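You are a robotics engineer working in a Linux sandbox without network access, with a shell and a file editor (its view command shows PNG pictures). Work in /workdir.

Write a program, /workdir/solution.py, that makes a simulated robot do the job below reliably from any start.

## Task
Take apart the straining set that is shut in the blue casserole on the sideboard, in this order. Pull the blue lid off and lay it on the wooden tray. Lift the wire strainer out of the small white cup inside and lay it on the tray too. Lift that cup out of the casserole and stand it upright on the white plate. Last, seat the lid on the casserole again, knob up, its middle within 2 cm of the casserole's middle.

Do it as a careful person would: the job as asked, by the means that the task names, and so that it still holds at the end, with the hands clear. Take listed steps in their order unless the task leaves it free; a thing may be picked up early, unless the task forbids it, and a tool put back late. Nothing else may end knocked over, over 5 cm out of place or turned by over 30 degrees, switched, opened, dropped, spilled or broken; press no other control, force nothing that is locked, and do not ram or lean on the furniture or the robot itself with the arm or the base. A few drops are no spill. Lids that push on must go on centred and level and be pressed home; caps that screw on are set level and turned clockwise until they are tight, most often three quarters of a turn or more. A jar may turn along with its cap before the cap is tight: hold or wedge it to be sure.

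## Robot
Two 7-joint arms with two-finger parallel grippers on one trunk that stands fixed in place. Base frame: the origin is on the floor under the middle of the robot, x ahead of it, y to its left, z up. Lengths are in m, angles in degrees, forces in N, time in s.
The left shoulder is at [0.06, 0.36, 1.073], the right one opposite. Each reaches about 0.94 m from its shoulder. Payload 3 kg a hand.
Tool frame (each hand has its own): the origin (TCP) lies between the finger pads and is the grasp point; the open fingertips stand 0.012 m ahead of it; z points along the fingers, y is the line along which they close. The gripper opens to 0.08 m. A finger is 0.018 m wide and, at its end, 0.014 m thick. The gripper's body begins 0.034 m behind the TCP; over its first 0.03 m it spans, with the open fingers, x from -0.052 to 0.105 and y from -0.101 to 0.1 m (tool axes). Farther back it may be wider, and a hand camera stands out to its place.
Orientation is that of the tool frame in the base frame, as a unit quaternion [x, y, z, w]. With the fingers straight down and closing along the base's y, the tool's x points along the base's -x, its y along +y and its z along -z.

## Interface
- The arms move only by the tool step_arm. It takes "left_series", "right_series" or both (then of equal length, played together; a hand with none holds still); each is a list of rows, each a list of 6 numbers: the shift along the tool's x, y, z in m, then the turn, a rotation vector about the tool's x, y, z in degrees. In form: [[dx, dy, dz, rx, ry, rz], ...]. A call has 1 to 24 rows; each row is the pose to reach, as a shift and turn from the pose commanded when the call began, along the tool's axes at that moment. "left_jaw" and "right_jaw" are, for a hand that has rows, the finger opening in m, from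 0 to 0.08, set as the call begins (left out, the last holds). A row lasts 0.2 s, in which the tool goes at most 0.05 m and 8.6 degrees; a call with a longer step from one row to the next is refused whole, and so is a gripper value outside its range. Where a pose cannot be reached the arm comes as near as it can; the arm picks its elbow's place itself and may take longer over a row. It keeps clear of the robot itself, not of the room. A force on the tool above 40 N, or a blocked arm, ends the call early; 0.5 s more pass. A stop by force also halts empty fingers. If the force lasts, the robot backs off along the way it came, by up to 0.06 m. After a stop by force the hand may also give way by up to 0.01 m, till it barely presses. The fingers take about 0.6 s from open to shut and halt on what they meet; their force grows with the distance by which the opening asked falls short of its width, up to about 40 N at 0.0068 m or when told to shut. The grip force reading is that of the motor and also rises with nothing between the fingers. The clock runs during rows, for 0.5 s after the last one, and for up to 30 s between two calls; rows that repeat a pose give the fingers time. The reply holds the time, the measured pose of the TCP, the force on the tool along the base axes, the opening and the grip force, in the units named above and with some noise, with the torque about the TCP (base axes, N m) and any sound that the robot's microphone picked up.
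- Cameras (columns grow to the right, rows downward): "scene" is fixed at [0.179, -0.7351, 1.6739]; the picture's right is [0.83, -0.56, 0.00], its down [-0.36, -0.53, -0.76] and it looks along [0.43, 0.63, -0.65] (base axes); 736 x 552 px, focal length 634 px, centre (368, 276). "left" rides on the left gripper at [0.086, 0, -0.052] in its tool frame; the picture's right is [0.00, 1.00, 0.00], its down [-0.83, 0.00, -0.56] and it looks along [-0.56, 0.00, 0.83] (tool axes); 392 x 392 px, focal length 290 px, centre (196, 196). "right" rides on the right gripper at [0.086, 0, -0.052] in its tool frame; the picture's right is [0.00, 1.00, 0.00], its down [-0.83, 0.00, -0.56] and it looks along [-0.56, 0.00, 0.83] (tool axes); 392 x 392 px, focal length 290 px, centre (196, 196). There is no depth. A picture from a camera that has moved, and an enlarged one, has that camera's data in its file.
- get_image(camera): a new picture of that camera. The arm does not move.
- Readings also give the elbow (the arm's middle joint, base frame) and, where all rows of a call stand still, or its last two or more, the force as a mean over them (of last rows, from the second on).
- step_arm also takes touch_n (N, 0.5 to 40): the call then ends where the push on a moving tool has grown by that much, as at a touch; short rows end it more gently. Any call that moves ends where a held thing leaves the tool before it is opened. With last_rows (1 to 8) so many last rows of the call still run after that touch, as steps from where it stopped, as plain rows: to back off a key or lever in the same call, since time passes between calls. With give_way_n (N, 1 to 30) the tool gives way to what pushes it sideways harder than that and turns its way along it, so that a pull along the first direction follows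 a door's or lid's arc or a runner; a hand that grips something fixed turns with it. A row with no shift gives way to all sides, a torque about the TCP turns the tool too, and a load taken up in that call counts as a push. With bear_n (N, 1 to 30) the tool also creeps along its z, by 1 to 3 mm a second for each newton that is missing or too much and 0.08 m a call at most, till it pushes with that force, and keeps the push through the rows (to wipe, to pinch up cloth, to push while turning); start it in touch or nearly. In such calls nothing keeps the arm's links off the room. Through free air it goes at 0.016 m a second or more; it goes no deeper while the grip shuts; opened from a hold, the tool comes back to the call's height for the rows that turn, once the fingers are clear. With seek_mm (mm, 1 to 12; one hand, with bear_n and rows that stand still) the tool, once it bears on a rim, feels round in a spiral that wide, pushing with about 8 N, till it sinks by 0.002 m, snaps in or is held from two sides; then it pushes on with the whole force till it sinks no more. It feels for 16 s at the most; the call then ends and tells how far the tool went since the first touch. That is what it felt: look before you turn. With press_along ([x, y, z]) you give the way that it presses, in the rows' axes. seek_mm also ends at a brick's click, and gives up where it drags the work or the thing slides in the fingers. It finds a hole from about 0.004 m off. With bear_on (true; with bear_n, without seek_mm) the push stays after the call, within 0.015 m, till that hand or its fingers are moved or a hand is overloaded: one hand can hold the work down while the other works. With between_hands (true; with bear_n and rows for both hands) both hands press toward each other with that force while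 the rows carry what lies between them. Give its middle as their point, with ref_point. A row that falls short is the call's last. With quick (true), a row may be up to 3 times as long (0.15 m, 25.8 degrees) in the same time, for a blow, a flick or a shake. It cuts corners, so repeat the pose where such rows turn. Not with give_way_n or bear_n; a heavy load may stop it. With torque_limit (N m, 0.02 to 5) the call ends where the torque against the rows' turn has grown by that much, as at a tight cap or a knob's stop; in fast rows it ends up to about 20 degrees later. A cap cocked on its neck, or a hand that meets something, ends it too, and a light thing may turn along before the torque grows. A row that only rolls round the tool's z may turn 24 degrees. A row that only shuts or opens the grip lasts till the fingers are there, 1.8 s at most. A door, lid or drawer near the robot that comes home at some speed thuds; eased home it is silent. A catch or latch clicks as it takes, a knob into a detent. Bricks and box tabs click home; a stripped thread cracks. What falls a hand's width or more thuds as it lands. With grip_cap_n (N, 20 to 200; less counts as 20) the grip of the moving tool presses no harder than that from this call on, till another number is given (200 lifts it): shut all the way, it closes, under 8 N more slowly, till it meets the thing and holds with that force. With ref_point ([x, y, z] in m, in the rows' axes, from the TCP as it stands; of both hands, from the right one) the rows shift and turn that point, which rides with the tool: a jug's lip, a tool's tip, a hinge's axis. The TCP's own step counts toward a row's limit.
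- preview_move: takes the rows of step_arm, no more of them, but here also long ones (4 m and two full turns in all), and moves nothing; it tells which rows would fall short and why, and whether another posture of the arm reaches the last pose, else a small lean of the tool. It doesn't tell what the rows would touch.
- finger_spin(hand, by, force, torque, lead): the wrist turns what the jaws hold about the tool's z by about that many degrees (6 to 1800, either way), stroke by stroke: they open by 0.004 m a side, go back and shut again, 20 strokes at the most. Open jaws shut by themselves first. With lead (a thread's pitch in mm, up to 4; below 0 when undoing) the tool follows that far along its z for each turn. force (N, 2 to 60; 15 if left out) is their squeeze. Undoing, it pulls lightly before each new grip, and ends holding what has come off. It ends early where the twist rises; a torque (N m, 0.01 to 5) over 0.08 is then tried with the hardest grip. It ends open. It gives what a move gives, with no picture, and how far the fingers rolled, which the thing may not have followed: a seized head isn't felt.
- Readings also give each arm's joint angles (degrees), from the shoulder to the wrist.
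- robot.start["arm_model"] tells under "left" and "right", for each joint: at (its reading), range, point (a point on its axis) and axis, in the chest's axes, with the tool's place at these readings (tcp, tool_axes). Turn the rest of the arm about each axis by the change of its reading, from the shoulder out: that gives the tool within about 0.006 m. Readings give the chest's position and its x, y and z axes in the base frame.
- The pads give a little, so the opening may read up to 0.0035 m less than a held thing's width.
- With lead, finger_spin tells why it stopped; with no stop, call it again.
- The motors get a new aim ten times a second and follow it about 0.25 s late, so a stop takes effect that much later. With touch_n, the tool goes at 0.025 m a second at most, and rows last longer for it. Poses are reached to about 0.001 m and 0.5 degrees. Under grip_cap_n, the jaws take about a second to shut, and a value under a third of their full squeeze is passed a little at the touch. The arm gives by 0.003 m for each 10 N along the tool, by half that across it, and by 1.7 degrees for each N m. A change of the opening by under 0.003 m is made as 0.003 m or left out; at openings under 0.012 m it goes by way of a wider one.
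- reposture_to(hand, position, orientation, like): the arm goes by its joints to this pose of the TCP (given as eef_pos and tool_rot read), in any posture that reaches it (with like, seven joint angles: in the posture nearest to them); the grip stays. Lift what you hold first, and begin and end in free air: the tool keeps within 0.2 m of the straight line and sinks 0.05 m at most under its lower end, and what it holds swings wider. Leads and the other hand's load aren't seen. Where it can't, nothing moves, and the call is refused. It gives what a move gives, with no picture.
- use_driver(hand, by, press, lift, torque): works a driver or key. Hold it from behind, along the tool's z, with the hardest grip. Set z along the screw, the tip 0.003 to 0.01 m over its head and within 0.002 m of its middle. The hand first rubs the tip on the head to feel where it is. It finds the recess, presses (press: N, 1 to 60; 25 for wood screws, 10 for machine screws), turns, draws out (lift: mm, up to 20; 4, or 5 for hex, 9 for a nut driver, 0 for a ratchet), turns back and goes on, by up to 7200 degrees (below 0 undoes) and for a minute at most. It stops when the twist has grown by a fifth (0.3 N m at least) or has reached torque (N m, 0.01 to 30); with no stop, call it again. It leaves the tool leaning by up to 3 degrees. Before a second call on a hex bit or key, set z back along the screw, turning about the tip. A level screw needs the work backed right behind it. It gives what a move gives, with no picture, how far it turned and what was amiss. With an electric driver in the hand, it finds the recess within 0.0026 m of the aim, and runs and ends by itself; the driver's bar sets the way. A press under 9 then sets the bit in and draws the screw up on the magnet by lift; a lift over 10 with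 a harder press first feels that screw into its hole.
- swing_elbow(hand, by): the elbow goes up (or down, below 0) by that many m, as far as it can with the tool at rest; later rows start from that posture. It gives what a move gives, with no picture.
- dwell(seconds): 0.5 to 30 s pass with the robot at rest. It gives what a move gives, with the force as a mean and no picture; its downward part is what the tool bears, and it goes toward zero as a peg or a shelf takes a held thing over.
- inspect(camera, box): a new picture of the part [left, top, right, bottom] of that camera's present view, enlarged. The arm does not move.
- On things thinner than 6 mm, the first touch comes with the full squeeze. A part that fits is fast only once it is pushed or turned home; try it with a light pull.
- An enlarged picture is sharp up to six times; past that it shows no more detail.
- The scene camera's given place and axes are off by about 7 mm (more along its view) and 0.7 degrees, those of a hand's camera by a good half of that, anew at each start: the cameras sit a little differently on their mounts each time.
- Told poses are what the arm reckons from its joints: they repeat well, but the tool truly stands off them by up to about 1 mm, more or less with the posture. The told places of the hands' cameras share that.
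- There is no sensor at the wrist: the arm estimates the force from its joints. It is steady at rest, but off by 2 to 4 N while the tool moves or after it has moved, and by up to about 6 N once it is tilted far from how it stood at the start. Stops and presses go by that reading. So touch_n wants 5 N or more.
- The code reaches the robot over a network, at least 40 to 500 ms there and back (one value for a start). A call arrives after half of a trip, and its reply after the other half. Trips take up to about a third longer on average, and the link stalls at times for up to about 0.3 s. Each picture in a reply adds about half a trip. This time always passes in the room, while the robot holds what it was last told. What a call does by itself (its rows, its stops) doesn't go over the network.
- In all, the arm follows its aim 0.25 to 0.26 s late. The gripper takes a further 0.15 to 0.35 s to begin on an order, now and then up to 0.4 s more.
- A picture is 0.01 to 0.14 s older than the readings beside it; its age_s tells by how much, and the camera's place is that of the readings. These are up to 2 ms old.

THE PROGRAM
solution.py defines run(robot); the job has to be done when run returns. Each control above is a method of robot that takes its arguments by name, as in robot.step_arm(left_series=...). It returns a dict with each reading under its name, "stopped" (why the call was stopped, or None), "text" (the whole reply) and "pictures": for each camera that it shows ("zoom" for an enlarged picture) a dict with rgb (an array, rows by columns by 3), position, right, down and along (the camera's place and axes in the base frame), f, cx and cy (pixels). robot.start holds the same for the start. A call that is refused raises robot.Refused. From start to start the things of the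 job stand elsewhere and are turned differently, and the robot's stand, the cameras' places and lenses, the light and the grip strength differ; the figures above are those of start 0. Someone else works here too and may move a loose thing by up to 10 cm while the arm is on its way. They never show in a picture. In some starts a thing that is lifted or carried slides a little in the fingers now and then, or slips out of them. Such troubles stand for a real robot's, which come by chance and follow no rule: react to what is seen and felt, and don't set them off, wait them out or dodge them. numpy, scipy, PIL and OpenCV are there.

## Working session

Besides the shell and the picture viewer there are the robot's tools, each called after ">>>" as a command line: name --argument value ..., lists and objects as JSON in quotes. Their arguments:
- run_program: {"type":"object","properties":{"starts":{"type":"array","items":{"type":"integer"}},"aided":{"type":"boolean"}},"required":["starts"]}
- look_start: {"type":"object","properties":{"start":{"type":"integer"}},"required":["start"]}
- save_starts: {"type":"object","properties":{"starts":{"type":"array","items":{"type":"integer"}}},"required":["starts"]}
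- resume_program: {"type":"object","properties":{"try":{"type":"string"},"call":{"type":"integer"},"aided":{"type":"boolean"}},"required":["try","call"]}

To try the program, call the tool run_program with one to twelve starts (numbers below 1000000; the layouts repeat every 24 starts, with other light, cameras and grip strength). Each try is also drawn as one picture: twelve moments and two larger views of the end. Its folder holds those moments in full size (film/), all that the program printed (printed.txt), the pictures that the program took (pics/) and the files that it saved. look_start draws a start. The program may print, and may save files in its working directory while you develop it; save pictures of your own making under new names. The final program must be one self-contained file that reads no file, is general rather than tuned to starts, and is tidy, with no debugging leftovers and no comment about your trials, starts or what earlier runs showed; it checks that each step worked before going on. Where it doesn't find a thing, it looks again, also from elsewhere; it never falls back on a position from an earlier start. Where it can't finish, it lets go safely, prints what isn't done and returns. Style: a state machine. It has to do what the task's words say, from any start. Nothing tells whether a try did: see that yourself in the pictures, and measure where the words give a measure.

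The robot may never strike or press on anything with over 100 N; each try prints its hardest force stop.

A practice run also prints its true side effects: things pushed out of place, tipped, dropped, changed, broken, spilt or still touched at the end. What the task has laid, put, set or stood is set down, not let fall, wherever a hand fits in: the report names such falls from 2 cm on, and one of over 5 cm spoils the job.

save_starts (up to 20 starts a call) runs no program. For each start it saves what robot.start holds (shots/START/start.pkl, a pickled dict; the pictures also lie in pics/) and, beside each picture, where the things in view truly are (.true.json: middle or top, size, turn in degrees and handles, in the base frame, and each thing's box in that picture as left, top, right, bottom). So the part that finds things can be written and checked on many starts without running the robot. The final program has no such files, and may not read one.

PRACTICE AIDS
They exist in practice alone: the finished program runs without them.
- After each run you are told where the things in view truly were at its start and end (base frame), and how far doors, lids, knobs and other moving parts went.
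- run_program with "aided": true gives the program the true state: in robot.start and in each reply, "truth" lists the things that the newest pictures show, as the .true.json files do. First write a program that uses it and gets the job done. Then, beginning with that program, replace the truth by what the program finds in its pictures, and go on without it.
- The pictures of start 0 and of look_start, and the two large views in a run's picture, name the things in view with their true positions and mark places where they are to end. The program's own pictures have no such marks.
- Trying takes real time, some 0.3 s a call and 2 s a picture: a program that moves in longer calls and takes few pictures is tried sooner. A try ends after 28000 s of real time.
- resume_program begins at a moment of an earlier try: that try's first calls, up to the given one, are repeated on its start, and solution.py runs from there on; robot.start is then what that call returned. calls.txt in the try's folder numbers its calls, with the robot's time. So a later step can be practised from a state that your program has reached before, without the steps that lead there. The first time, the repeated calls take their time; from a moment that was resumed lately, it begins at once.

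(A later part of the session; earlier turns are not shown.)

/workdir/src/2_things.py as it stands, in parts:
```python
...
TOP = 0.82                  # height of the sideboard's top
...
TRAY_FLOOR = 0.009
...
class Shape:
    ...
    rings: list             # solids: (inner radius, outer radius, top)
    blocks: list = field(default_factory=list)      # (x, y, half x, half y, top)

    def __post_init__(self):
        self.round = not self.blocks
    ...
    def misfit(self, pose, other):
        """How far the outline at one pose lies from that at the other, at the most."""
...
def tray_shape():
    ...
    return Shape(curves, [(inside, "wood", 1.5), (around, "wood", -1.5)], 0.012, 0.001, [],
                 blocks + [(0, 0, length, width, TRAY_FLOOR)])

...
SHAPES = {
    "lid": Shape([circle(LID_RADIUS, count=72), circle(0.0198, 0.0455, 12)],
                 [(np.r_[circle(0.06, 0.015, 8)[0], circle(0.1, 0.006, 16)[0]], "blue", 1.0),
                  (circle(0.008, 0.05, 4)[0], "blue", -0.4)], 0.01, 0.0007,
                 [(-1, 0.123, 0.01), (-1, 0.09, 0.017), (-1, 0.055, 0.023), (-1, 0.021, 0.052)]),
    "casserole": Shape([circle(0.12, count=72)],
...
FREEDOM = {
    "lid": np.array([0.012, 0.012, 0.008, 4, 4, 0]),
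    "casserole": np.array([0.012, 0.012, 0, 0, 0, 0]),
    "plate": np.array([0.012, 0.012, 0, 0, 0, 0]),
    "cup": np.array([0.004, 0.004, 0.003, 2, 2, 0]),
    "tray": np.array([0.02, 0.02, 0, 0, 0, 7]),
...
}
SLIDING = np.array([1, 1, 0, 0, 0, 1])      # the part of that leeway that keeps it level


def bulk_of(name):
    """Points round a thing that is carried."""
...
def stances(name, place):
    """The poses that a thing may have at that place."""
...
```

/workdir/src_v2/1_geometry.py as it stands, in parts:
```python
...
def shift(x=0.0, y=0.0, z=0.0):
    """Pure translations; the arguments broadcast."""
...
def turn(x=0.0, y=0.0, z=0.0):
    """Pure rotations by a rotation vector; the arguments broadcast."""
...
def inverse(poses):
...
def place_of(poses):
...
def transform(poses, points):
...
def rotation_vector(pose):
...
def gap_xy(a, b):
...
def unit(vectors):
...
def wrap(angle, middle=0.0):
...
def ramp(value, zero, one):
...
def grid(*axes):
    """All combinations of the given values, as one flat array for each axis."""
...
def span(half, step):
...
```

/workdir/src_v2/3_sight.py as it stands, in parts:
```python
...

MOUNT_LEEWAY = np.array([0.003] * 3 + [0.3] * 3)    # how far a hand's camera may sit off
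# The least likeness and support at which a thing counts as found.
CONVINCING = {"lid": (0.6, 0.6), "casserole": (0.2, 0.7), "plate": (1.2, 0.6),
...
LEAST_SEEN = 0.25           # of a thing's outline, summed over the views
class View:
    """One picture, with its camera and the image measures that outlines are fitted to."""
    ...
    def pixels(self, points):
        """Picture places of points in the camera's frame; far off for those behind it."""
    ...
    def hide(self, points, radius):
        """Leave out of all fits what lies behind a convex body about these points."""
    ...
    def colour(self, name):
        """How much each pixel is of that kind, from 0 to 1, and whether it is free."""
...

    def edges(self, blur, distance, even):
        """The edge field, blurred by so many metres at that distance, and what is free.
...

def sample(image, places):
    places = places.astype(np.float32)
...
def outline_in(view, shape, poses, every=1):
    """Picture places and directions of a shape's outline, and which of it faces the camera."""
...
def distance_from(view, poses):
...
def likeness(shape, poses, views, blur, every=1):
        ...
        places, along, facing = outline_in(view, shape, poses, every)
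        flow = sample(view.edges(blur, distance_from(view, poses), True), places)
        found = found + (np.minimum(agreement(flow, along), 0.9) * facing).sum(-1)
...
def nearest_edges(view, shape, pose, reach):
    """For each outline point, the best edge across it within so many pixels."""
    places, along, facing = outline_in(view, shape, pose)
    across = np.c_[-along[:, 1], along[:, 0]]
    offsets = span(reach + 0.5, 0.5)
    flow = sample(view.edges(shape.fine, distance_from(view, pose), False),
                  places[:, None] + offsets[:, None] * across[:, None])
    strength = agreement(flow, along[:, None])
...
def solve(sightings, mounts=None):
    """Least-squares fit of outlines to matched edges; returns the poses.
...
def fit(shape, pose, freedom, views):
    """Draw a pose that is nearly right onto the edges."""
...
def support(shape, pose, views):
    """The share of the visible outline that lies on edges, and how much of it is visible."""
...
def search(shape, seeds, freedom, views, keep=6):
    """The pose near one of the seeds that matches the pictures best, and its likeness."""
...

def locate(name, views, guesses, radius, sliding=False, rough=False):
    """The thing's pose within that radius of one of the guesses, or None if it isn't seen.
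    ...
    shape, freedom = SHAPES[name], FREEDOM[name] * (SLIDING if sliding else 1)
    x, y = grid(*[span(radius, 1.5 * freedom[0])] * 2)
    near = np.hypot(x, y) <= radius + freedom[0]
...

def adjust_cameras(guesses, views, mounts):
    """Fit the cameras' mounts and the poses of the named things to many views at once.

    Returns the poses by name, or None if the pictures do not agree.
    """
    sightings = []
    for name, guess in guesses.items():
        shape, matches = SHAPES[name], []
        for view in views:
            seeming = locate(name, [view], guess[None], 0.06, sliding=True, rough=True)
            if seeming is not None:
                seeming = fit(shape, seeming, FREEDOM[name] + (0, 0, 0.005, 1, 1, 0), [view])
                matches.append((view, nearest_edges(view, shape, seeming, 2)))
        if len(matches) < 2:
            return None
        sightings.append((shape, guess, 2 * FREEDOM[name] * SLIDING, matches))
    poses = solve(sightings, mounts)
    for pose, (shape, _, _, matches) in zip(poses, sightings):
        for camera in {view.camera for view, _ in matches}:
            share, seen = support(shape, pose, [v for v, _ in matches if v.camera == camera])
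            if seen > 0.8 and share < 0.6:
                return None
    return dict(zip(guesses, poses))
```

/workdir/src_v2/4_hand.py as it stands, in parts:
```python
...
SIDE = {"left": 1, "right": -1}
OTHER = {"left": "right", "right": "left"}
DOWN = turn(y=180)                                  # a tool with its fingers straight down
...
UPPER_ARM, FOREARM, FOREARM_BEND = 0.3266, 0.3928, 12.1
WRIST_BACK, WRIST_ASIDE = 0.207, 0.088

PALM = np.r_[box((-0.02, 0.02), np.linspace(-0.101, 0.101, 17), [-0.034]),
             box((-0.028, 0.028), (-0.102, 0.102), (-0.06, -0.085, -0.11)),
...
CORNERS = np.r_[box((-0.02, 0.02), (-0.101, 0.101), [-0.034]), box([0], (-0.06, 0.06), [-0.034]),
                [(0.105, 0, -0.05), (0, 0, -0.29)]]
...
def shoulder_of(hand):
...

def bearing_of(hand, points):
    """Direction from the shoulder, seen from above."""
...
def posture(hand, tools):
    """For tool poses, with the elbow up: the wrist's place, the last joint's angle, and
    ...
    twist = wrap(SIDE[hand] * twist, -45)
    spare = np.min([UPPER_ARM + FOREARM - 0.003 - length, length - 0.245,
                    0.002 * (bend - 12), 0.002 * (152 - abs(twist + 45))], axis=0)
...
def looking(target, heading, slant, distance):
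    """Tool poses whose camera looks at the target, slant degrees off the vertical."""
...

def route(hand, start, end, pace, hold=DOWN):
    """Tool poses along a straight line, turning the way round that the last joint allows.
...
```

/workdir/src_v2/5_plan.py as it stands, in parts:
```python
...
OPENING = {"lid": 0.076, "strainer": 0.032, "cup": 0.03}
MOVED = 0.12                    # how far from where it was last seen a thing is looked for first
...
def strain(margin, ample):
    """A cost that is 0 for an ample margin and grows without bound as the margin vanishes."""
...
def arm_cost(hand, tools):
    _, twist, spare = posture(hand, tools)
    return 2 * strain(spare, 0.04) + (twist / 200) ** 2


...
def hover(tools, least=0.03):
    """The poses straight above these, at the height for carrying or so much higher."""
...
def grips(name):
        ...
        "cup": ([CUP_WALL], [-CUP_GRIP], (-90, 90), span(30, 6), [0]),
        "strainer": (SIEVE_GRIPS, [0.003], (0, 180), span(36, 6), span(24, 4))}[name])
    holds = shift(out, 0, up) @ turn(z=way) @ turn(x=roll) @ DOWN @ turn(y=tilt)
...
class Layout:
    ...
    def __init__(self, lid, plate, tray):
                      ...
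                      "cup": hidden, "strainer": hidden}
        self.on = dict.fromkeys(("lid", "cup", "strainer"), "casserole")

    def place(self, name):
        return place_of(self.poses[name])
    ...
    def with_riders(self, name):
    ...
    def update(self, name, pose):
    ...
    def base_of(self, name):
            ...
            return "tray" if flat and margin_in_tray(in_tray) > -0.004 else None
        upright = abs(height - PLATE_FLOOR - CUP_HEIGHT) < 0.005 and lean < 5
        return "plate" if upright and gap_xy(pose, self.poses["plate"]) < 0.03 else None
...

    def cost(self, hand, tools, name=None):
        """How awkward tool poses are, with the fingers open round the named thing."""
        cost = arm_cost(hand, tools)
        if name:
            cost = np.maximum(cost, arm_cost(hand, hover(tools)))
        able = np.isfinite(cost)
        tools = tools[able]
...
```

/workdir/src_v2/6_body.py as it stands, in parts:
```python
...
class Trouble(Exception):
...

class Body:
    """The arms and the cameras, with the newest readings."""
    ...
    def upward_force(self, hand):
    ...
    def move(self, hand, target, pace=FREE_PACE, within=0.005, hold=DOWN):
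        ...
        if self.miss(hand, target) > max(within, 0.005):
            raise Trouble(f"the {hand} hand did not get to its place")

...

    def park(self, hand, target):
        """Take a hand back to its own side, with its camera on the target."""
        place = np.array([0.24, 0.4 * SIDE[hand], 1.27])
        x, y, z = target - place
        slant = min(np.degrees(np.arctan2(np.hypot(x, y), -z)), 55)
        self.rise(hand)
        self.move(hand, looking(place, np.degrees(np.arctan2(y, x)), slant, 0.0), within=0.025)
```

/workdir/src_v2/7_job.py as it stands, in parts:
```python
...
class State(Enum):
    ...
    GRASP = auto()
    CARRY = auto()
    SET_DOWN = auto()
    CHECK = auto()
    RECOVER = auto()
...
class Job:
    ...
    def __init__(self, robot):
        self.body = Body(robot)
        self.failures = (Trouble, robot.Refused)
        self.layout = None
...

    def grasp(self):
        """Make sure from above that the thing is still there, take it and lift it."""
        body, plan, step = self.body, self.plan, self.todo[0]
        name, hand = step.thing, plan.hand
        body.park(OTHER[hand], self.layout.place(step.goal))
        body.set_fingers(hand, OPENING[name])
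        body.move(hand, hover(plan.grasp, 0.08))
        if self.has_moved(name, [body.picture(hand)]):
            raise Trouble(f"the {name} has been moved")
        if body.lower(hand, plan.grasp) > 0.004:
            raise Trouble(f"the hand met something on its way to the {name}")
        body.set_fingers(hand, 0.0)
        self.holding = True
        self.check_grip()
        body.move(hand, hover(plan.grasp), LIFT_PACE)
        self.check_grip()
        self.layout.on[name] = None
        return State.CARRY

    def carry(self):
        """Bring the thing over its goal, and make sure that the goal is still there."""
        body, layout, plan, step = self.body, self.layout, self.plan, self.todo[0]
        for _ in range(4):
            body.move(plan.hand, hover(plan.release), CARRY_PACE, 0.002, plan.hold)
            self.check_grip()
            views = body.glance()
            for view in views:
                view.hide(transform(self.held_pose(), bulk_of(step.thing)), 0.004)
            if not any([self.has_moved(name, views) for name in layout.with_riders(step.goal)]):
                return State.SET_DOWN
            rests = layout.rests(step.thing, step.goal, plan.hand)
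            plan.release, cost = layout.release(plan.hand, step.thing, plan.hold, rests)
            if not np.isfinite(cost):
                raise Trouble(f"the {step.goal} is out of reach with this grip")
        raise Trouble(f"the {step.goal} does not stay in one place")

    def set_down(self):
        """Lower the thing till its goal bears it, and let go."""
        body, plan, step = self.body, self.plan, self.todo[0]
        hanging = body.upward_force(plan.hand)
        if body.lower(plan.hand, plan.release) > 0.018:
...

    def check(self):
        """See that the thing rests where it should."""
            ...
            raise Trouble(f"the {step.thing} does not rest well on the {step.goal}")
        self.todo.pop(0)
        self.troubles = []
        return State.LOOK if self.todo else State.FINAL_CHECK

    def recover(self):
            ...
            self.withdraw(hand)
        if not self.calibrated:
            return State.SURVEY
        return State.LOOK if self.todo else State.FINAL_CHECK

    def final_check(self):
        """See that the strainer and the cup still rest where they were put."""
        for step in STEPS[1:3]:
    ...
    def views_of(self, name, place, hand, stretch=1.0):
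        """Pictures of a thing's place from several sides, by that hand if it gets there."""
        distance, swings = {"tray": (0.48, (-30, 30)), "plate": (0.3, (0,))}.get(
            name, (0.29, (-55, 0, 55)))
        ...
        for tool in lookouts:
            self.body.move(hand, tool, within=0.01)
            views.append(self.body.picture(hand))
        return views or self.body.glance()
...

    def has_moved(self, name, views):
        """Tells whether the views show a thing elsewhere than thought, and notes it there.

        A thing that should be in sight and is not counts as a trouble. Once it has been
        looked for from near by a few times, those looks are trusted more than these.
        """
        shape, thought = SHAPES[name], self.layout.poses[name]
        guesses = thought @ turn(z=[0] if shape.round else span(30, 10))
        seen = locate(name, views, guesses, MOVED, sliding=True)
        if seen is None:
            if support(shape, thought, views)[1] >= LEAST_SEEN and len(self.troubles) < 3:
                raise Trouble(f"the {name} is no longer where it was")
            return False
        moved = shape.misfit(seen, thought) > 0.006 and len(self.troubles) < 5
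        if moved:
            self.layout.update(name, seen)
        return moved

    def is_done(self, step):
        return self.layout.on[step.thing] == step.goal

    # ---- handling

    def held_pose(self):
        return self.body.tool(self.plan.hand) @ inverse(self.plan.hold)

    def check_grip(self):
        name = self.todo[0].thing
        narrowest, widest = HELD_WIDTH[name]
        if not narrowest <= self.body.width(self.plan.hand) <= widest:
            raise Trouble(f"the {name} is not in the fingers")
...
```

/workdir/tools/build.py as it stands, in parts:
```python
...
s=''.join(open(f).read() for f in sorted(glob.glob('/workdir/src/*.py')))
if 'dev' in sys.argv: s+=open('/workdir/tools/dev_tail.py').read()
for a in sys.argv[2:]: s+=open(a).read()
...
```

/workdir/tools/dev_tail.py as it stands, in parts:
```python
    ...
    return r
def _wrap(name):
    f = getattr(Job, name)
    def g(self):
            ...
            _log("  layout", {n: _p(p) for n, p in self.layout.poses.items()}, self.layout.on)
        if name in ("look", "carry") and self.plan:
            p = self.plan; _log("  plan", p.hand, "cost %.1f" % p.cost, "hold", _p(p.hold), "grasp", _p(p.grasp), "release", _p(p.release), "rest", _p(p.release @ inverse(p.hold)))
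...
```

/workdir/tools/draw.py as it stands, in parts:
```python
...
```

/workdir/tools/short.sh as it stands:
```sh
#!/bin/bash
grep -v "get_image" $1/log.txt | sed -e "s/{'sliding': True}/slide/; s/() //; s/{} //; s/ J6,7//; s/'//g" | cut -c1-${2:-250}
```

```bash
cd /workdir && cat > tools/t_cal2.py <<'E'
import sys,time; sys.path.insert(0,'/workdir/tools')
from showloc import *
run=sys.argv[1]
R=load(run); Ls=R['locates']
free={}
for L in Ls:
    for i,f in zip(L['views'],L['free']): free.setdefault(i,f)
mounts={c:np.eye(4) for c in ('scene','left','right')}
def V(i):
    d=R['views'][i]; v=View(d['camera'],d['picture'],mounts)
    v.free=np.unpackbits(free[i])[:v.free.size].reshape(v.free.shape).astype(np.float32); v.index=i; return v
g=shift(.9957,-.231,TOP)@turn(z=42)
ims=[]
for i in (4,9,10):
    v=V(i)
    p=locate('tray',[v],g[None],0.06,sliding=True,rough=True)
    q=fit(SHAPES['tray'],p,FREEDOM['tray']+(0,0,.005,1,1,0),[v])
    print(i,v.camera,place_of(p).round(4),place_of(q).round(4),support(SHAPES['tray'],p,[v]),support(SHAPES['tray'],q,[v]))
    k=2; im=draw(v,[('tray',q,(0,0,255))],k)
    w=cv2.resize(v.colour('wood')[...,0],None,fx=k,fy=k)
    c=cv2.findContours((w>.5).astype(np.uint8),cv2.RETR_LIST,cv2.CHAIN_APPROX_NONE)[0]; cv2.drawContours(im,c,-1,(0,255,0),1)
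    if v.camera=='scene':
        c=v.pixels(transform(inverse(v.pose),place_of(q)[None]))[0]*k
        x,y=int(np.clip(c[0]-392,0,im.shape[1]-784)),int(np.clip(c[1]-392,0,im.shape[0]-784)); im=im[y:y+784,x:x+784].copy()
    ims.append(cv2.resize(im,(650,650),interpolation=cv2.INTER_AREA))
cv2.imwrite('view/m.png',G(ims,3))
E
python3 tools/t_cal2.py 007_start20
```

```text
4 scene [ 1.0046 -0.2203  0.82  ] [ 0.9893 -0.2327  0.8259] (np.float64(0.75), np.float64(0.5)) (np.float64(1.0), np.float64(0.5))
9 right [ 0.9951 -0.2461  0.82  ] [ 0.9955 -0.2482  0.816 ] (np.float64(0.7), np.float64(0.4861111111111111)) (np.float64(0.9420289855072463), np.float64(0.4791666666666667))
10 right [ 0.9873 -0.2319  0.82  ] [ 0.9872 -0.2317  0.8178] (np.float64(0.9253731343283582), np.float64(0.4652777777777778)) (np.float64(0.9852941176470589), np.float64(0.4722222222222222))
```

View /workdir/view/m.png

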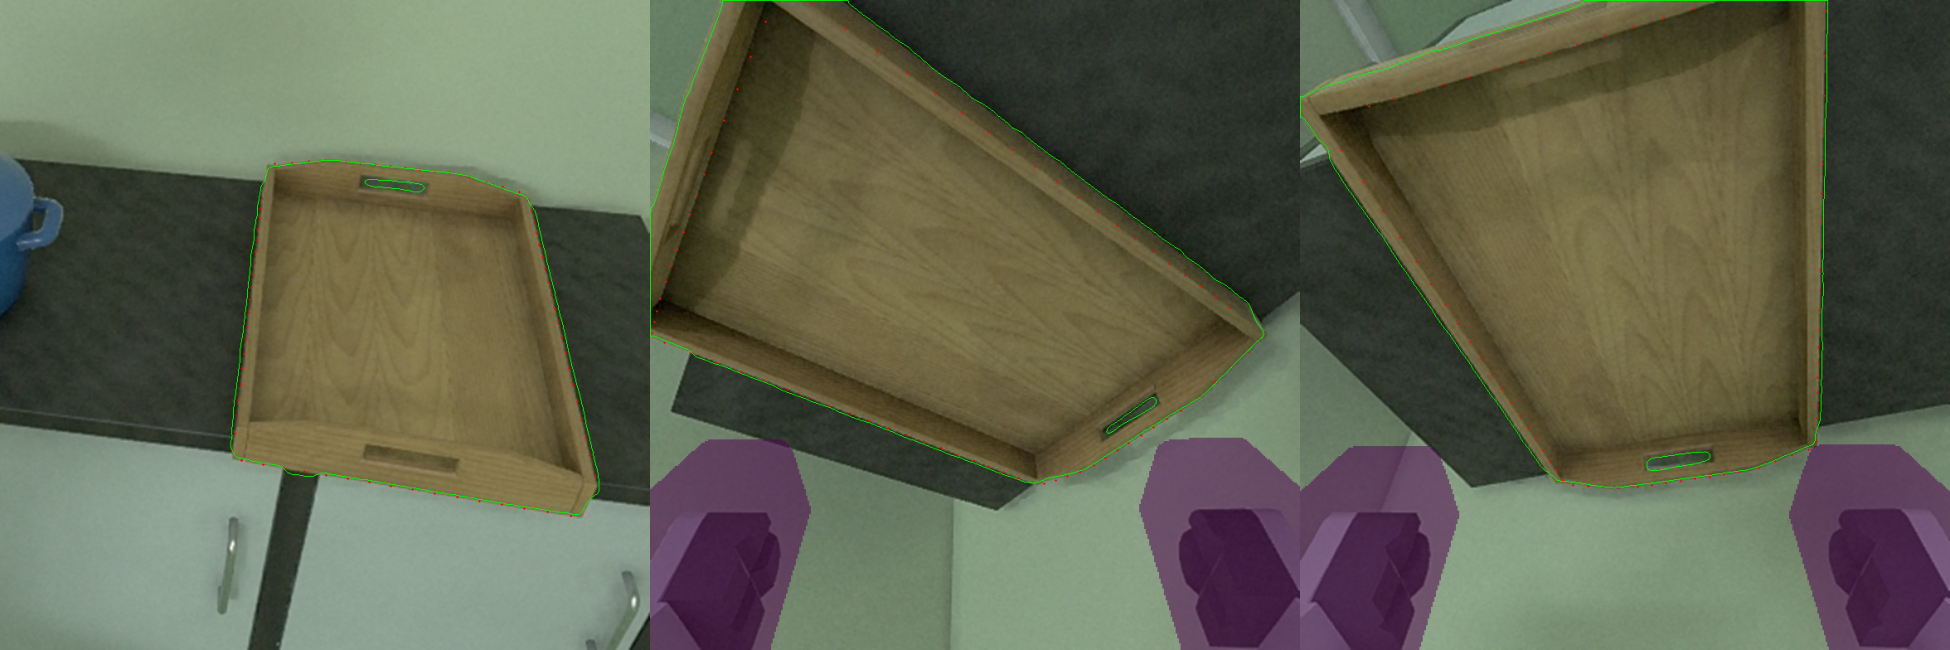

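```bash
cd /workdir && python3 - <<'E'
p='src/2_things.py'; s=open(p).read()
s=s.replace('''    blocks: list = field(default_factory=list)      # (x, y, half x, half y, top)
''','''    blocks: list = field(default_factory=list)      # (x, y, half x, half y, top)
    border: str = None      # if given, only edges at the border of that colour count
''')
s=s.replace('''                 blocks + [(0, 0, length, width, TRAY_FLOOR)])''','''                 blocks + [(0, 0, length, width, TRAY_FLOOR)], "wood")''')
open(p,'w').write(s)
p='src/3_sight.py'; s=open(p).read()
old=s[s.index("    def edges(self, blur"):s.index("def sample(")]
new='''    def edges(self, blur, distance, border, even):
        """The edge field, blurred by so many metres at that distance, and what is free.

        With a border, only edges round that colour count; with even, faint and strong alike.
        """
        level = max(round(2 * np.log2(blur * self.focal / max(distance, 0.05))), -1)
        if (level, border, even) not in self.cache:
            sigma = 2 ** (level / 2)
            power = self.energy + self.grain
            scale = max(1.0, sigma / 2) / power if even else 1 / np.sqrt(power * self.grain)
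            if border:
                step = cv2.morphologyEx(self.colour(border)[..., 0], cv2.MORPH_GRADIENT,
                                        np.ones((9, 9), np.uint8))
                scale = scale * ramp(step, 0.1, 0.5)
            flow = cv2.GaussianBlur(self.direction * (scale * self.free)[..., None], (0, 0), sigma)
            self.cache[level, border, even] = np.dstack([flow, self.free]).astype(np.float32)
        return self.cache[level, border, even]


'''
s=s.replace(old,new)
s=s.replace("view.edges(blur, distance_from(view, poses), True)","view.edges(blur, distance_from(view, poses), shape.border, True)")
s=s.replace("view.edges(shape.fine, distance_from(view, pose), False)","view.edges(shape.fine, distance_from(view, pose), shape.border, False)")
open(p,'w').write(s)
E
python3 tools/t_cal.py 007_start20 007_start1 007_start3 007_start4 006_start4; cat tools/truth.py tools/t_coarse.py
```

```text
007_start20 | lid   2.3   5.3 tray  22.3  17.7 plate  14.1  12.9 | lid   1.2   1.3 tray   2.2   1.0 plate   0.9   0.3 5.4s
    sup lid/s 0.89(1.6) lid/l 0.97(3.1) lid/r 0.98(3.0) tray/s 0.98(1.8) tray/l 0.88(0.2) tray/r 0.98(0.9) plate/s 0.31(0.2) plate/l 0.97(1.7) plate/r 0.74(1.1)
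007_start1 | lid  19.9   7.4 tray  20.6   6.2 plate  19.8   5.9 | lid   0.1   0.1 tray   0.9  -0.5 plate  -1.4  -1.4 5.1s
    sup lid/s 0.97(3.2) lid/l 0.91(3.0) lid/r 0.96(3.0) tray/s 1.00(1.5) tray/l 0.61(0.6) tray/r 0.97(1.0) plate/s 1.00(2.5) plate/l 0.84(1.3) plate/r 0.94(1.2)
007_start3 | lid  -0.2   0.8 tray  -0.0   0.4 plate   4.4   0.8 | lid   0.1  -0.1 tray   0.3  -0.2 plate  -0.7  -0.2 5.0s
    sup lid/s 0.87(3.8) lid/l 0.92(3.0) lid/r 0.98(3.1) tray/s 0.68(1.5) tray/l 0.64(0.7) tray/r 0.84(1.3) plate/s 1.00(3.7) plate/l 1.00(1.0) plate/r 1.00(0.5)
007_start4 | lid -13.3  -0.6 tray  -7.8  -0.2 plate -11.5  -4.8 | lid  -0.2  -0.3 tray   0.8   0.3 plate  -1.5   0.4 5.4s
    sup lid/s 0.98(3.2) lid/l 0.97(3.0) lid/r 0.98(3.1) tray/s 0.79(1.7) tray/l 0.86(0.5) tray/r 0.97(1.1) plate/s 1.00(3.6) plate/l 0.83(1.2) plate/r 1.00(1.4)
006_start4 | lid -11.6  -1.1 tray  -7.7  -0.2 plate -11.5  -4.8 | lid  -0.2  -0.4 tray   0.8   0.1 plate  -1.2   0.2 5.6s
    sup lid/s 0.97(3.2) lid/l 0.98(3.0) lid/r 0.96(3.0) tray/s 0.79(1.7) tray/l 0.82(0.5) tray/r 0.96(1.1) plate/s 1.00(3.6) plate/l 0.89(1.2) plate/r 1.00(1.4)
import json,pickle
def truth(s):
    T={}
    for c in ('scene','left','right'):
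        for t in json.load(open(f'/workdir/shots/{s}/pics/000_{c}.true.json'))['things']:
            T.setdefault(t['name'],t)
    return T
if __name__=='__main__':
    for s in range(28):
        T=truth(s)
        d=pickle.load(open(f'/workdir/shots/{s}/start.pkl','rb'))
        P=d['pictures']
        print(s,'L',d['left_eef_pos'],'R',d['right_eef_pos'],'chest',d['chest position'],'cam',P['scene']['position'],P['scene']['f'],P['left']['f'])
        print('    ',' | '.join(f"{n[:9]} {t['centre']} {t['yaw']}" for n,t in sorted(T.items()) if n!='casserole lid'), T['casserole lid']['foot_top_z'],T['casserole']['foot_top_z'])
    print({(n,tuple(t['size'])) for s in range(40) for n,t in truth(s).items()})
import sys,time; sys.path.insert(0,'tools')
from lib import S; from S import *
from truth import truth
for s in range(0,40,2):
    d=pickle.load(open(f'shots/{s}/start.pkl','rb')) if (pickle:=__import__('pickle')) else 0
    M={c:np.eye(4) for c in('scene','left','right')}
    V=[View(c,p,M) for c,p in d['pictures'].items()]
    T=truth(s); out=[];t0=time.time()
    x,y=grid(np.arange(.25,1.15,.02),np.arange(-1,.65,.02))
    for n,tn,seeds,fr in(('lid','casserole lid',shift(x,y,TOP+POT_RIM+LID_SEATED),[.012,.012,0,0,0,0]),('plate','white plate',shift(x,y,TOP+PLATE_RIM),[.012,.012,0,0,0,0]),
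        ('tray','wooden tray',(shift(x,y,TOP)[::3,None]@turn(z=np.arange(0,180,15))).reshape(-1,4,4),[.02,.02,0,0,0,7])):
        p,sc=search(SHAPES[n],seeds,np.array(fr),V)
        p,=fit([(SHAPES[n],p,fr,V)])
        e=(place_of(p)[:2]-T[tn]['centre'][:2])*1e3
        ya=wrap(2*(np.degrees(np.arctan2(p[1,0],p[0,0]))-T[tn]['yaw']))/2 if n=='tray' else 0
        out.append('%s %4.0f %4.0f %4.1f sc %.2f sup %.2f %.1f'%(n,*e,ya,sc,*support(SHAPES[n],p,V)))
    print(s,' | '.join(out),'%.1fs'%(time.time()-t0))
```

```bash
cd /workdir && python3 - <<'E'
def sub(p,old,new):
    s=open(p).read(); assert s.count(old)==1,(p,old,s.count(old)); open(p,'w').write(s.replace(old,new))
def between(p,a,b,new):
    s=open(p).read(); i=s.index(a); j=s.index(b,i) if b else len(s); open(p,'w').write(s[:i]+new+s[j:])
p='src/3_sight.py'
sub(p,'''    """For each outline point, the best edge across it within so many pixels."""
    places, along, facing = outline_in(view, shape, pose)
    across = np.c_[-along[:, 1], along[:, 0]]
    offsets = span(reach + 0.5, 0.5)
    flow = sample(view.edges(shape.fine, distance_from(view, pose), shape.border, False),
''','''    """For each outline point, the best edge across it within so many pixels (more close up)."""
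    places, along, facing = outline_in(view, shape, pose)
    across = np.c_[-along[:, 1], along[:, 0]]
    distance = distance_from(view, pose)
    offsets = span(reach * max(1.0, 0.25 / max(distance, 0.08)) + 0.5, 0.5)
    flow = sample(view.edges(shape.fine, distance, shape.border, False),
''')
between(p,"def adjust_cameras(",None,'''def adjust_cameras(guesses, views, mounts):
    """Fit the cameras' mounts and the poses of the named things to many views at once.

    Returns the poses by name, or None if the pictures do not agree.
    """
    sightings = []
    for name, guess in guesses.items():
        shape, matches = SHAPES[name], []
        for view in views:
            seeming = locate(name, [view], guess[None], 0.05, sliding=True, rough=True)
            if seeming is not None:
                seeming = fit(shape, seeming, FREEDOM[name] + (0, 0, 0.005, 1, 1, 0), [view])
                if support(shape, seeming, [view])[0] > 0.65:
                    matches.append((view, nearest_edges(view, shape, seeming, 2)))
        if len(matches) < 2:
            return None
        sightings.append((shape, guess, 2 * FREEDOM[name] * SLIDING, matches))
    for _ in range(2):
        sightings = [(shape, pose, freedom, [(view, nearest_edges(view, shape, pose, 2.5))
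                                             for view, _ in matches])
                     for pose, (shape, _, freedom, matches)
                     in zip(solve(sightings, mounts), sightings)]
    for (shape, pose, _, matches), camera in product(sightings, mounts):
        share, seen = support(shape, pose, [view for view, _ in matches if view.camera == camera])
        if seen > 0.8 and share < 0.55:
            return None
    return {name: sighting[1] for name, sighting in zip(guesses, sightings)}


''')
p='src/4_hand.py'
sub(p,'''WRIST_BACK, WRIST_ASIDE = 0.207, 0.088
''','''WRIST_BACK, WRIST_ASIDE = 0.207, 0.088
STRETCH = UPPER_ARM + FOREARM - 0.003               # from the shoulder to the wrist, at the most
''')
sub(p,"spare = np.min([UPPER_ARM + FOREARM - 0.003 - length, length - 0.245,","spare = np.min([STRETCH - length, length - 0.245,")
sub(p,'''def bearing_of(''','''def parking_of(hand):
    """Where the camera of a hand that has nothing to do waits."""
    return np.array([0.24, 0.4 * SIDE[hand], 1.27])


def bearing_of(''')
between(p,"def route(",None,'''def drawn_in(hand, tools):
    """A way of tool poses, drawn toward the shoulder where it is longer than the arm."""
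    outward = posture(hand, tools)[0] - shoulder_of(hand)
    length = np.linalg.norm(outward, axis=-1)
    excess = np.maximum(length - max(STRETCH - 0.012, length[0], length[-1]), 0)
    return shift(*(-1.1 * excess * unit(outward * (1, 1, 0)).T)) @ tools


def route(hand, start, end, pace, hold=DOWN):
    """Tool poses along a straight line, turning the way round that the last joint allows.

    With a hold, what is held that way leans no more in between than at the ends.
    """
    ends, hold = np.array([start, end]), shift(*-place_of(hold)) @ hold
    (heading, lean), (last_heading, last_lean) = map(heading_and_lean, ends @ inverse(hold))
    twists, bearings = posture(hand, ends)[1], bearing_of(hand, place_of(ends))
    turning = wrap(last_heading - heading, np.diff(SIDE[hand] * twists + bearings)[0])
    travel, leaning = place_of(end) - place_of(start), last_lean - lean
    count = 1 + int(max(np.linalg.norm(travel) / pace, np.linalg.norm([turning, *leaning]) / 7))
    share = np.arange(count + 1) / count
    way = (shift(*(place_of(start) + share[:, None] * travel).T)
           @ turn(*(lean + share[:, None] * leaning).T) @ turn(z=heading + share * turning) @ hold)
    return drawn_in(hand, way)[1:]


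''')
p='src/5_plan.py'
sub(p,'''    _, twist, spare = posture(hand, tools)
    return 2 * strain(spare, 0.04) + (twist / 200) ** 2
''','''    """How near poses are to the arm's limits and to the other arm."""
    _, twist, spare = posture(hand, tools)
    apart = gap_xy(tools, shift(*parking_of(OTHER[hand])))
    return 2 * strain(spare, 0.04) + (twist / 200) ** 2 + 2 * strain(apart - 0.3, 0.1)
''')
sub(p,"span(36, 6), span(24, 4))","span(36, 6), span(32, 4))")
sub(p,'''        self.on = dict.fromkeys(("lid", "cup", "strainer"), "casserole")
''','''        self.on = dict.fromkeys(("lid", "cup", "strainer"), "casserole")
        self.failed = []        # plans for the present step that did not work
''')
sub(p,"< 0.005 and lean < 5","< 0.005 and lean < 10")
sub(p,'''        if name:
            cost = np.maximum(cost, arm_cost(hand, hover(tools)))
''','''        if name:
            cost = np.maximum(cost, arm_cost(hand, hover(tools))) + self.doubt(hand, tools)
''')
sub(p,'''    def cost(self, hand, tools, name=None):''','''    def doubt(self, hand, tools):
        """A cost for tool poses that are like those of a plan that did not work."""
        tried = [pose for plan in self.failed if plan.hand == hand
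                 for pose in (plan.grasp, plan.release)]
        gaps = (transform(tools - pose, CORNERS) for pose in tried)
        return sum(1.5 * ramp(np.linalg.norm(gap, axis=-1).max(-1), 0.06, 0) for gap in gaps)

    def cost(self, hand, tools, name=None):''')
p='src/6_body.py'
sub(p,'''class Body:''','''class OutOfReach(Trouble):
    """A hand came only near to its pose."""


class Body:''')
sub(p,'''raise Trouble(f"the {hand} hand did not get''','''raise OutOfReach(f"the {hand} hand did not get''')
between(p,"    def park(",None,'''    def park(self, hand, target):
        """Take a hand back to its own side, with its camera on the target."""
        x, y, z = target - parking_of(hand)
        slant = min(np.degrees(np.arctan2(np.hypot(x, y), -z)), 55)
        self.rise(hand)
        self.move(hand, looking(parking_of(hand), np.degrees(np.arctan2(y, x)), slant, 0.0),
                  within=0.025)


''')
p='src/7_job.py'
sub(p,'''    CARRY = auto()
''','''    CARRY = auto()
    AIM = auto()
''')
sub(p,"self.failures = (Trouble, robot.Refused)","self.failures = (Trouble, robot.Refused, ValueError)")
between(p,"    def grasp(","    def check(self)",'''    def grasp(self):
        """Take the thing and lift it, making sure on the way that it is still there."""
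        body, plan, step = self.body, self.plan, self.todo[0]
        name, hand = step.thing, plan.hand
        body.park(OTHER[hand], self.layout.place(step.goal))
        body.set_fingers(hand, OPENING[name])
        body.move(hand, hover(plan.grasp, 0.08))
        self.check_place(name)
        if body.lower(hand, plan.grasp) > 0.004:
            raise Trouble(f"the hand met something on its way to the {name}")
        self.check_place(name)
        body.set_fingers(hand, 0.0)
        self.holding = True
        self.check_grip()
        body.move(hand, hover(plan.grasp), LIFT_PACE)
        self.check_grip()
        self.layout.on[name] = None
        return State.CARRY

    def carry(self):
        """Bring the thing over its goal."""
        plan = self.plan
        self.body.move(plan.hand, hover(plan.release), CARRY_PACE, 0.002, plan.hold)
        self.check_grip()
        return State.AIM if self.goal_has_moved() else State.SET_DOWN

    def aim(self):
        """Choose anew where to set the thing down, as its goal has been moved."""
        plan, step = self.plan, self.todo[0]
        self.troubles.append(f"the {step.goal} has been moved")
        self.body.rise(plan.hand, LIFT_PACE)
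        rests = self.layout.rests(step.thing, step.goal, plan.hand)
        release, cost = self.layout.release(plan.hand, step.thing, plan.hold, rests)
        if not np.isfinite(cost):
            raise Trouble(f"the {step.goal} is out of reach with this grip")
        plan.release = release
        return State.CARRY

    def set_down(self):
        """Lower the thing till its goal bears it, and let go."""
        body, plan, step = self.body, self.plan, self.todo[0]
        hanging = body.upward_force(plan.hand)
        short = body.lower(plan.hand, plan.release)
        self.check_grip()
        if self.goal_has_moved():
            return State.AIM
        if short > 0.018:
            raise Trouble(f"the {step.thing} met something on its way down")
        push = SEATING_PUSH if step.goal == "casserole" else 2.0
        body.press(plan.hand, hanging + WEIGHT[step.thing] + push, plan.release[2, 3] - 0.008)
        self.let_go()
        return State.CHECK

''')
sub(p,'''        self.todo.pop(0)
        self.troubles = []
''','''        self.todo.pop(0)
        self.troubles, self.layout.failed, self.plan = [], [], None
''')
sub(p,'''        if not self.calibrated:
            return State.SURVEY
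''','''        if not self.calibrated:
            return State.SURVEY
        if self.plan:
            self.layout.failed.append(self.plan)
            self.plan = None
''')
sub(p,'{"tray": (0.48, (-30, 30))','{"tray": (0.55, (-30, 30))')
sub(p,'''            self.body.move(hand, tool, within=0.01)
''','''            with suppress(OutOfReach):
                self.body.move(hand, tool, within=0.01)
''')
between(p,"    def has_moved(","    def is_done(",'''    def has_moved(self, name, views):
        """Tells whether the views show a thing elsewhere than thought, and notes it there.

        A thing that should be in sight and is not counts as a trouble. Once it has been
        looked for from near by a few times, those looks are trusted more than these.
        """
        shape, thought = SHAPES[name], self.layout.poses[name]
        share, visible = support(shape, fit(shape, thought, SETTLING, views), views)
        guesses = thought @ turn(z=[0] if shape.round else span(30, 10))
        seen = locate(name, views, guesses, MOVED, sliding=True)
        if seen is not None and shape.misfit(seen, thought) > 0.006 and len(self.troubles) < 5:
            if visible < LEAST_SEEN or support(shape, seen, views)[0] > share + 0.1:
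                self.layout.update(name, seen)
                return True
        if visible >= LEAST_SEEN and share < 0.45 and len(self.troubles) < 3:
            raise Trouble(f"the {name} is no longer where it was")
        return False

    def check_place(self, name):
        if self.has_moved(name, [self.body.picture(self.plan.hand)]):
            raise Trouble(f"the {name} has been moved")

    def goal_has_moved(self):
        """Looks past the held thing at its goal, and at what already lies on that."""
        step, views = self.todo[0], self.body.glance()
        for view in views:
            view.hide(transform(self.held_pose(), bulk_of(step.thing)), 0.004)
        return any([self.has_moved(name, views) for name in self.layout.with_riders(step.goal)])

''')
sub('src/2_things.py','''that keeps it level
''','''that keeps it level
SETTLING = np.array([0.002, 0.002, 0.001, 0.5, 0.5, 0.5])   # leeway of a thing that has stayed
''')
# dev logging
p='tools/dev_tail.py'
sub(p,'''def _wrap(name):''','''_has_moved = Job.has_moved
def _hm(self, name, views):
    shape, thought = SHAPES[name], self.layout.poses[name]
    near = fit(shape, thought, SETTLING, views)
    T = _TRUTH.get(_TN[name])
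    _log("  STAYS %s views %s thought %s sup %.2f seen %.2f drift %.1f" % (name, [v.index for v in views], _p(thought), *support(shape, near, views), 1e3 * shape.misfit(near, thought)))
    _REC.setdefault("stays", []).append(dict(name=name, views=[v.index for v in views], free=[np.packbits(v.free > 0.5) for v in views], pose=thought, mounts=dict(views[0].mounts), truth=dict(_TRUTH)))
    r = _has_moved(self, name, views)
    if r: _log("  MOVED", name); _REC.setdefault("troubles", []).append("MOVED " + name)
    return r
Job.has_moved = _hm
def _wrap(name):''')
sub(p,'if name in ("look", "carry") and self.plan:','if name in ("look", "aim") and self.plan:')
E
python3 tools/t_cal.py 007_start20 007_start1 007_start3 007_start4 | grep -v sup; python3 tools/t_plan.py > /tmp/plan.txt; grep -c . /tmp/plan.txt; grep NONE /tmp/plan.txt; awk '{print $2,$3,$4}' /tmp/plan.txt | sort -k3 -n -r | head -8; grep -o "path sp *[-0-9]*" /tmp/plan.txt | awk '{print $3}' | sort -n | head -5 | xargs; tail -1 /tmp/plan.txt
```

```text
007_start20 | lid   2.3   5.3 tray  22.3  17.7 plate  14.1  12.9 | FAIL 5.8s
007_start1 | lid  19.9   7.4 tray  20.6   6.2 plate  19.8   5.9 | lid   0.1   0.1 tray   1.0  -0.5 plate  -1.4  -1.4 5.8s
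007_start3 | lid  -0.2   0.8 tray  -0.0   0.4 plate   4.4   0.8 | lid   0.1  -0.1 tray   0.5  -0.1 plate  -0.7  -0.2 5.5s
007_start4 | lid -13.3  -0.6 tray  -7.8  -0.2 plate -11.5  -4.8 | lid  -0.2  -0.3 tray   0.7   0.3 plate  -1.5   0.4 5.9s
97
strainer right 4.2
cup left 3.2
strainer right 3.1
strainer right 3.1
strainer right 3.0
strainer right 3.0
strainer right 3.0
strainer right 3.0
8 9 11 12 16
224.208 MB
```

```bash
cd /workdir && cat > /tmp/dbg.py <<'E'
import sys; sys.path.insert(0,'/workdir/tools')
from lib import S
_solve=S.solve
def solve(s,m=None):
    r=_solve(s,m)
    if m:
        print('solve',[ (S.place_of(p).round(4).tolist(),[(v.index,int(k[2].sum())) for v,k in x[3]]) for p,x in zip(r,s)])
        print({c:(S.place_of(p).round(4).tolist(),S.rotation_vector(p).round(2).tolist()) for c,p in m.items()})
    return r
S.solve=solve
sys.argv=['','007_start20']
exec(open('/workdir/tools/t_cal.py').read())
E
python3 /tmp/dbg.py
```

```text
solve [([0.6043, 0.1193, 0.9335], [(4, 32), (5, 82), (6, 82), (7, 82), (12, 56), (13, 67), (14, 57), (15, 68)]), ([0.977, -0.2487, 0.82], [(4, 72), (8, 70), (9, 60), (11, 49), (15, 70)]), ([0.3848, 0.2814, 0.84], [(3, 60), (5, 15), (7, 15), (12, 15), (13, 19)])]
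{'scene': ([-0.0011, 0.01, -0.014], [-0.22, -0.01, 0.33]), 'left': ([-0.0026, 0.0011, 0.0091], [0.19, -0.12, -0.45]), 'right': ([-0.0004, 0.0001, 0.0036], [0.06, -0.25, -0.12])}
solve [([0.6043, 0.1193, 0.9335], [(4, 34), (5, 81), (6, 83), (7, 82), (12, 43), (13, 47), (14, 50), (15, 70)]), ([0.9781, -0.2475, 0.82], [(4, 71), (8, 70), (9, 45), (11, 49), (15, 70)]), ([0.3848, 0.2816, 0.84], [(3, 60), (5, 15), (7, 15), (12, 15), (13, 19)])]
{'scene': ([-0.0003, 0.0097, -0.0128], [-0.22, -0.04, 0.25]), 'left': ([-0.0025, 0.0011, 0.009], [0.21, -0.13, -0.46]), 'right': ([-0.0007, -0.0001, 0.0032], [-0.03, -0.15, -0.2])}
007_start20 | lid   2.3   5.3 tray  22.3  17.7 plate  14.1  12.9 | FAIL 5.8s
```

```bash
cd /workdir && cat > tools/ed.py <<'E'
def sub(p,old,new):
    p='/workdir/'+p; s=open(p).read(); assert s.count(old)==1,(p,old,s.count(old)); open(p,'w').write(s.replace(old,new))
def between(p,a,b,new):
    p='/workdir/'+p; s=open(p).read(); i=s.index(a); j=s.index(b,i) if b else len(s); open(p,'w').write(s[:i]+new+s[j:])
E
python3 - <<'E'
import sys; sys.path.insert(0,'/workdir/tools')
from ed import *
p='src/3_sight.py'
sub(p,'''MOUNT_LEEWAY = np.array([0.003] * 3 + [0.3] * 3)    # how far a hand's camera may sit off
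''','''MOUNT_LEEWAY = np.array([0.003, 0.003, 0.006, 0.3, 0.3, 0.3])   # of a hand's camera
''')
between(p,"def locate(","    x, y = grid(",'''def locate(name, views, guesses, radius, sliding=False, rough=False, slack=0.0):
    """The thing's pose within that radius of one of the guesses, or None if it isn't seen.

    With sliding it keeps the guess's height and slope, but for the slack; with rough, the
    cameras need not agree.
    """
    shape, freedom = SHAPES[name], FREEDOM[name] * (SLIDING if sliding else 1) + slack
''')
between(p,"            seeming = locate(","        if len(matches) < 2",'''            seeming = locate(name, [view], guess[None], 0.05, sliding=True,
                             slack=np.array([0, 0, 0.008, 0.7, 0.7, 0]))
            if seeming is not None and support(shape, seeming, [view])[0] > 0.7:
                matches.append((view, nearest_edges(view, shape, seeming, 2)))
''')
E
python3 /tmp/dbg.py; python3 tools/t_cal.py 007_start1 007_start3 007_start4 006_start4
```

```text
solve [([0.6039, 0.1193, 0.9335], [(4, 32), (5, 82), (6, 82), (7, 82), (12, 81), (13, 83), (14, 82), (15, 71)]), ([0.9755, -0.2472, 0.82], [(4, 72), (8, 70), (9, 60), (10, 62), (11, 49), (15, 70)]), ([0.3847, 0.2811, 0.84], [(3, 60), (5, 15), (7, 15), (12, 16), (13, 20)])]
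{'scene': ([0.0011, 0.0112, -0.0147], [-0.15, -0.21, 0.33]), 'left': ([-0.0031, 0.0005, 0.0091], [0.13, -0.05, -0.51]), 'right': ([-0.0017, -0.0056, 0.0116], [-0.19, 0.34, 0.2])}
solve [([0.6039, 0.1193, 0.9335], [(4, 33), (5, 81), (6, 83), (7, 81), (12, 81), (13, 84), (14, 83), (15, 69)]), ([0.9755, -0.2473, 0.82], [(4, 71), (8, 70), (9, 59), (10, 61), (11, 49), (15, 70)]), ([0.3848, 0.2812, 0.84], [(3, 60), (5, 15), (7, 15), (12, 15), (13, 19)])]
{'scene': ([-0.0011, 0.0111, -0.0135], [-0.17, -0.09, 0.31]), 'left': ([-0.003, 0.0004, 0.0091], [0.12, -0.07, -0.48]), 'right': ([-0.0015, -0.0055, 0.0115], [-0.18, 0.3, 0.2])}
007_start20 | lid   2.3   5.3 tray  22.3  17.7 plate  14.1  12.9 | lid   0.9   1.3 tray   2.5   1.7 plate   0.8   0.2 5.6s
    sup lid/s 0.88(1.6) lid/l 0.97(3.1) lid/r 0.98(3.0) tray/s 0.98(1.8) tray/l 0.92(0.2) tray/r 0.98(0.9) plate/s 0.31(0.2) plate/l 0.97(1.7) plate/r 0.74(1.1)
007_start1 | lid  19.9   7.4 tray  20.6   6.2 plate  19.8   5.9 | lid   0.1   0.1 tray   1.0  -0.5 plate  -1.4  -1.4 5.5s
    sup lid/s 0.97(3.2) lid/l 0.90(3.0) lid/r 0.96(3.0) tray/s 1.00(1.5) tray/l 0.62(0.6) tray/r 0.97(1.0) plate/s 1.00(2.5) plate/l 0.86(1.3) plate/r 0.94(1.2)
007_start3 | lid  -0.2   0.8 tray  -0.0   0.4 plate   4.4   0.8 | lid   0.2  -0.1 tray   0.6   0.2 plate  -0.6  -0.2 5.8s
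    sup lid/s 0.89(3.8) lid/l 0.92(3.0) lid/r 0.98(3.1) tray/s 0.76(1.5) tray/l 0.65(0.7) tray/r 0.87(1.3) plate/s 1.00(3.7) plate/l 0.98(1.0) plate/r 1.00(0.5)
007_start4 | lid -13.3  -0.6 tray  -7.8  -0.2 plate -11.5  -4.8 | lid  -0.2  -0.3 tray   0.7   0.3 plate  -1.5   0.5 5.7s
    sup lid/s 0.98(3.2) lid/l 0.98(3.0) lid/r 0.98(3.1) tray/s 0.80(1.7) tray/l 0.86(0.5) tray/r 0.97(1.1) plate/s 1.00(3.6) plate/l 0.79(1.2) plate/r 1.00(1.4)
006_start4 | lid -11.6  -1.1 tray  -7.7  -0.2 plate -11.5  -4.8 | lid  -0.2  -0.4 tray   0.8   0.2 plate  -1.3   0.4 5.6s
    sup lid/s 0.97(3.2) lid/l 0.98(3.0) lid/r 0.96(3.0) tray/s 0.80(1.7) tray/l 0.82(0.5) tray/r 0.96(1.1) plate/s 1.00(3.6) plate/l 0.85(1.2) plate/r 1.00(1.4)
```

```bash
cd /workdir && cat > tools/t_survey.py <<'E'
import sys,time,pickle,glob; sys.path.insert(0,'/workdir/tools')
from lib import S; from S import *
from truth import truth
TN={"lid":"casserole lid","tray":"wooden tray","plate":"white plate"}
class Fake:
    def __init__(s,d): s.start=d
    def get_image(s,camera): return s.start
worst={n:[] for n in TN}
for s in [int(a) for a in sys.argv[1:]] or sorted(int(f.split('/')[-1]) for f in glob.glob('/workdir/shots/*')):
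    d=pickle.load(open(f'/workdir/shots/{s}/start.pkl','rb')); T=truth(s)
    V=Body(Fake(d)).glance()
    for n in TN:
        p=locate(n,V,stances(n,(0.65,-0.1))[:1 if n=='lid' else None],0.8,sliding=True,rough=True)
        e=999 if p is None else 1e3*np.linalg.norm(p[:2,3]-T[TN[n]]['centre'][:2])
        worst[n].append((round(e),s))
for n in TN: print(n,sorted(worst[n])[::-1][:6])
E
python3 tools/t_survey.py
cat > tools/rep.py <<'E'
"""rep.py NNN : a compact report of a dev run"""
import sys,glob,re,os
for d in sorted(glob.glob('/workdir/runs/%s_start*'%sys.argv[1]),key=lambda d:int(d.split('start')[1])):
    if not os.path.isdir(d) or not os.path.exists(d+'/log.txt'): continue
    L=open(d+'/log.txt').read().split('\n'); step=''; st=''; out=[]; stays=[]; held=[]; t=0
    for l in L:
        if l.startswith('=='):
            w=l.split(); st=w[1]; t=w[-1]; step=(w[4]+'>'+w[-2]) if len(w)>5 else ''
        elif l.startswith('!!'): out.append('%s %s %s: %s'%(t,st,step,re.sub(r'the commanded pose.*|Trouble\(|the |hand ','',l.split(' ',3)[3])[:100]))
        elif l.startswith('  MOVED'): out.append('%s %s %s: %s'%(t,st,step,l.strip()))
        elif l.startswith('  STAYS'):
            m=re.search(r'STAYS (\w+) views \[(\d+).* sup (\S+) seen (\S+) drift (\S+)',l)
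            if float(m[4])>=.25 and float(m[3])<.7: stays.append('%s:%s %s/%s'%(m[1],m[2],m[3],m[4]))
        elif l.startswith('  HELD'):
            n=l.split()[1]; v=[float(x) for x in re.findall(r'-?\d+\.?\d*',l)]
            th,tr,tilt=v[:3],v[6:9],v[11]
            if n!='strainer':
                dz={'lid':.0205,'cup':-.023}[n]; e=[1e3*(tr[0]-th[0]),1e3*(tr[1]-th[1]),1e3*(tr[2]-th[2]-dz)]
                if max(map(abs,e))>2.9 or tilt>5: held.append('%s %s %.0f,%.0f,%.0f tilt %.0f'%(st[:3],n,*e,tilt))
        elif 'Traceback' in l: out.append('CRASH')
    print(d.split('/')[-1],t,L[-2][:40] if L[-2].startswith('MB') else 'UNFINISHED', '| low:',*stays,'| held:',*held)
    for o in out: print('    ',o)
E
python3 tools/build.py dev
```

```text
lid [(35, 6), (31, 5), (26, 25), (26, 22), (21, 1), (20, 8)]
tray [(50, 6), (44, 22), (34, 25), (29, 17), (28, 20), (28, 5)]
plate [(51, 5), (29, 6), (28, 21), (21, 8), (21, 1), (19, 20)]
1487 lines
```

```bash
cd /workdir && sed -i 's/guess\[None\], 0.05, sliding=True,/guess[None], 0.06, sliding=True,/' src/3_sight.py && sed -i 's/    if _REC.get("troubles"): print(.*$/    if _REC.get("troubles"): print(len(_REC["troubles"]), "troubles")/' tools/dev_tail.py && python3 tools/build.py dev
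```

```text
1487 lines
```

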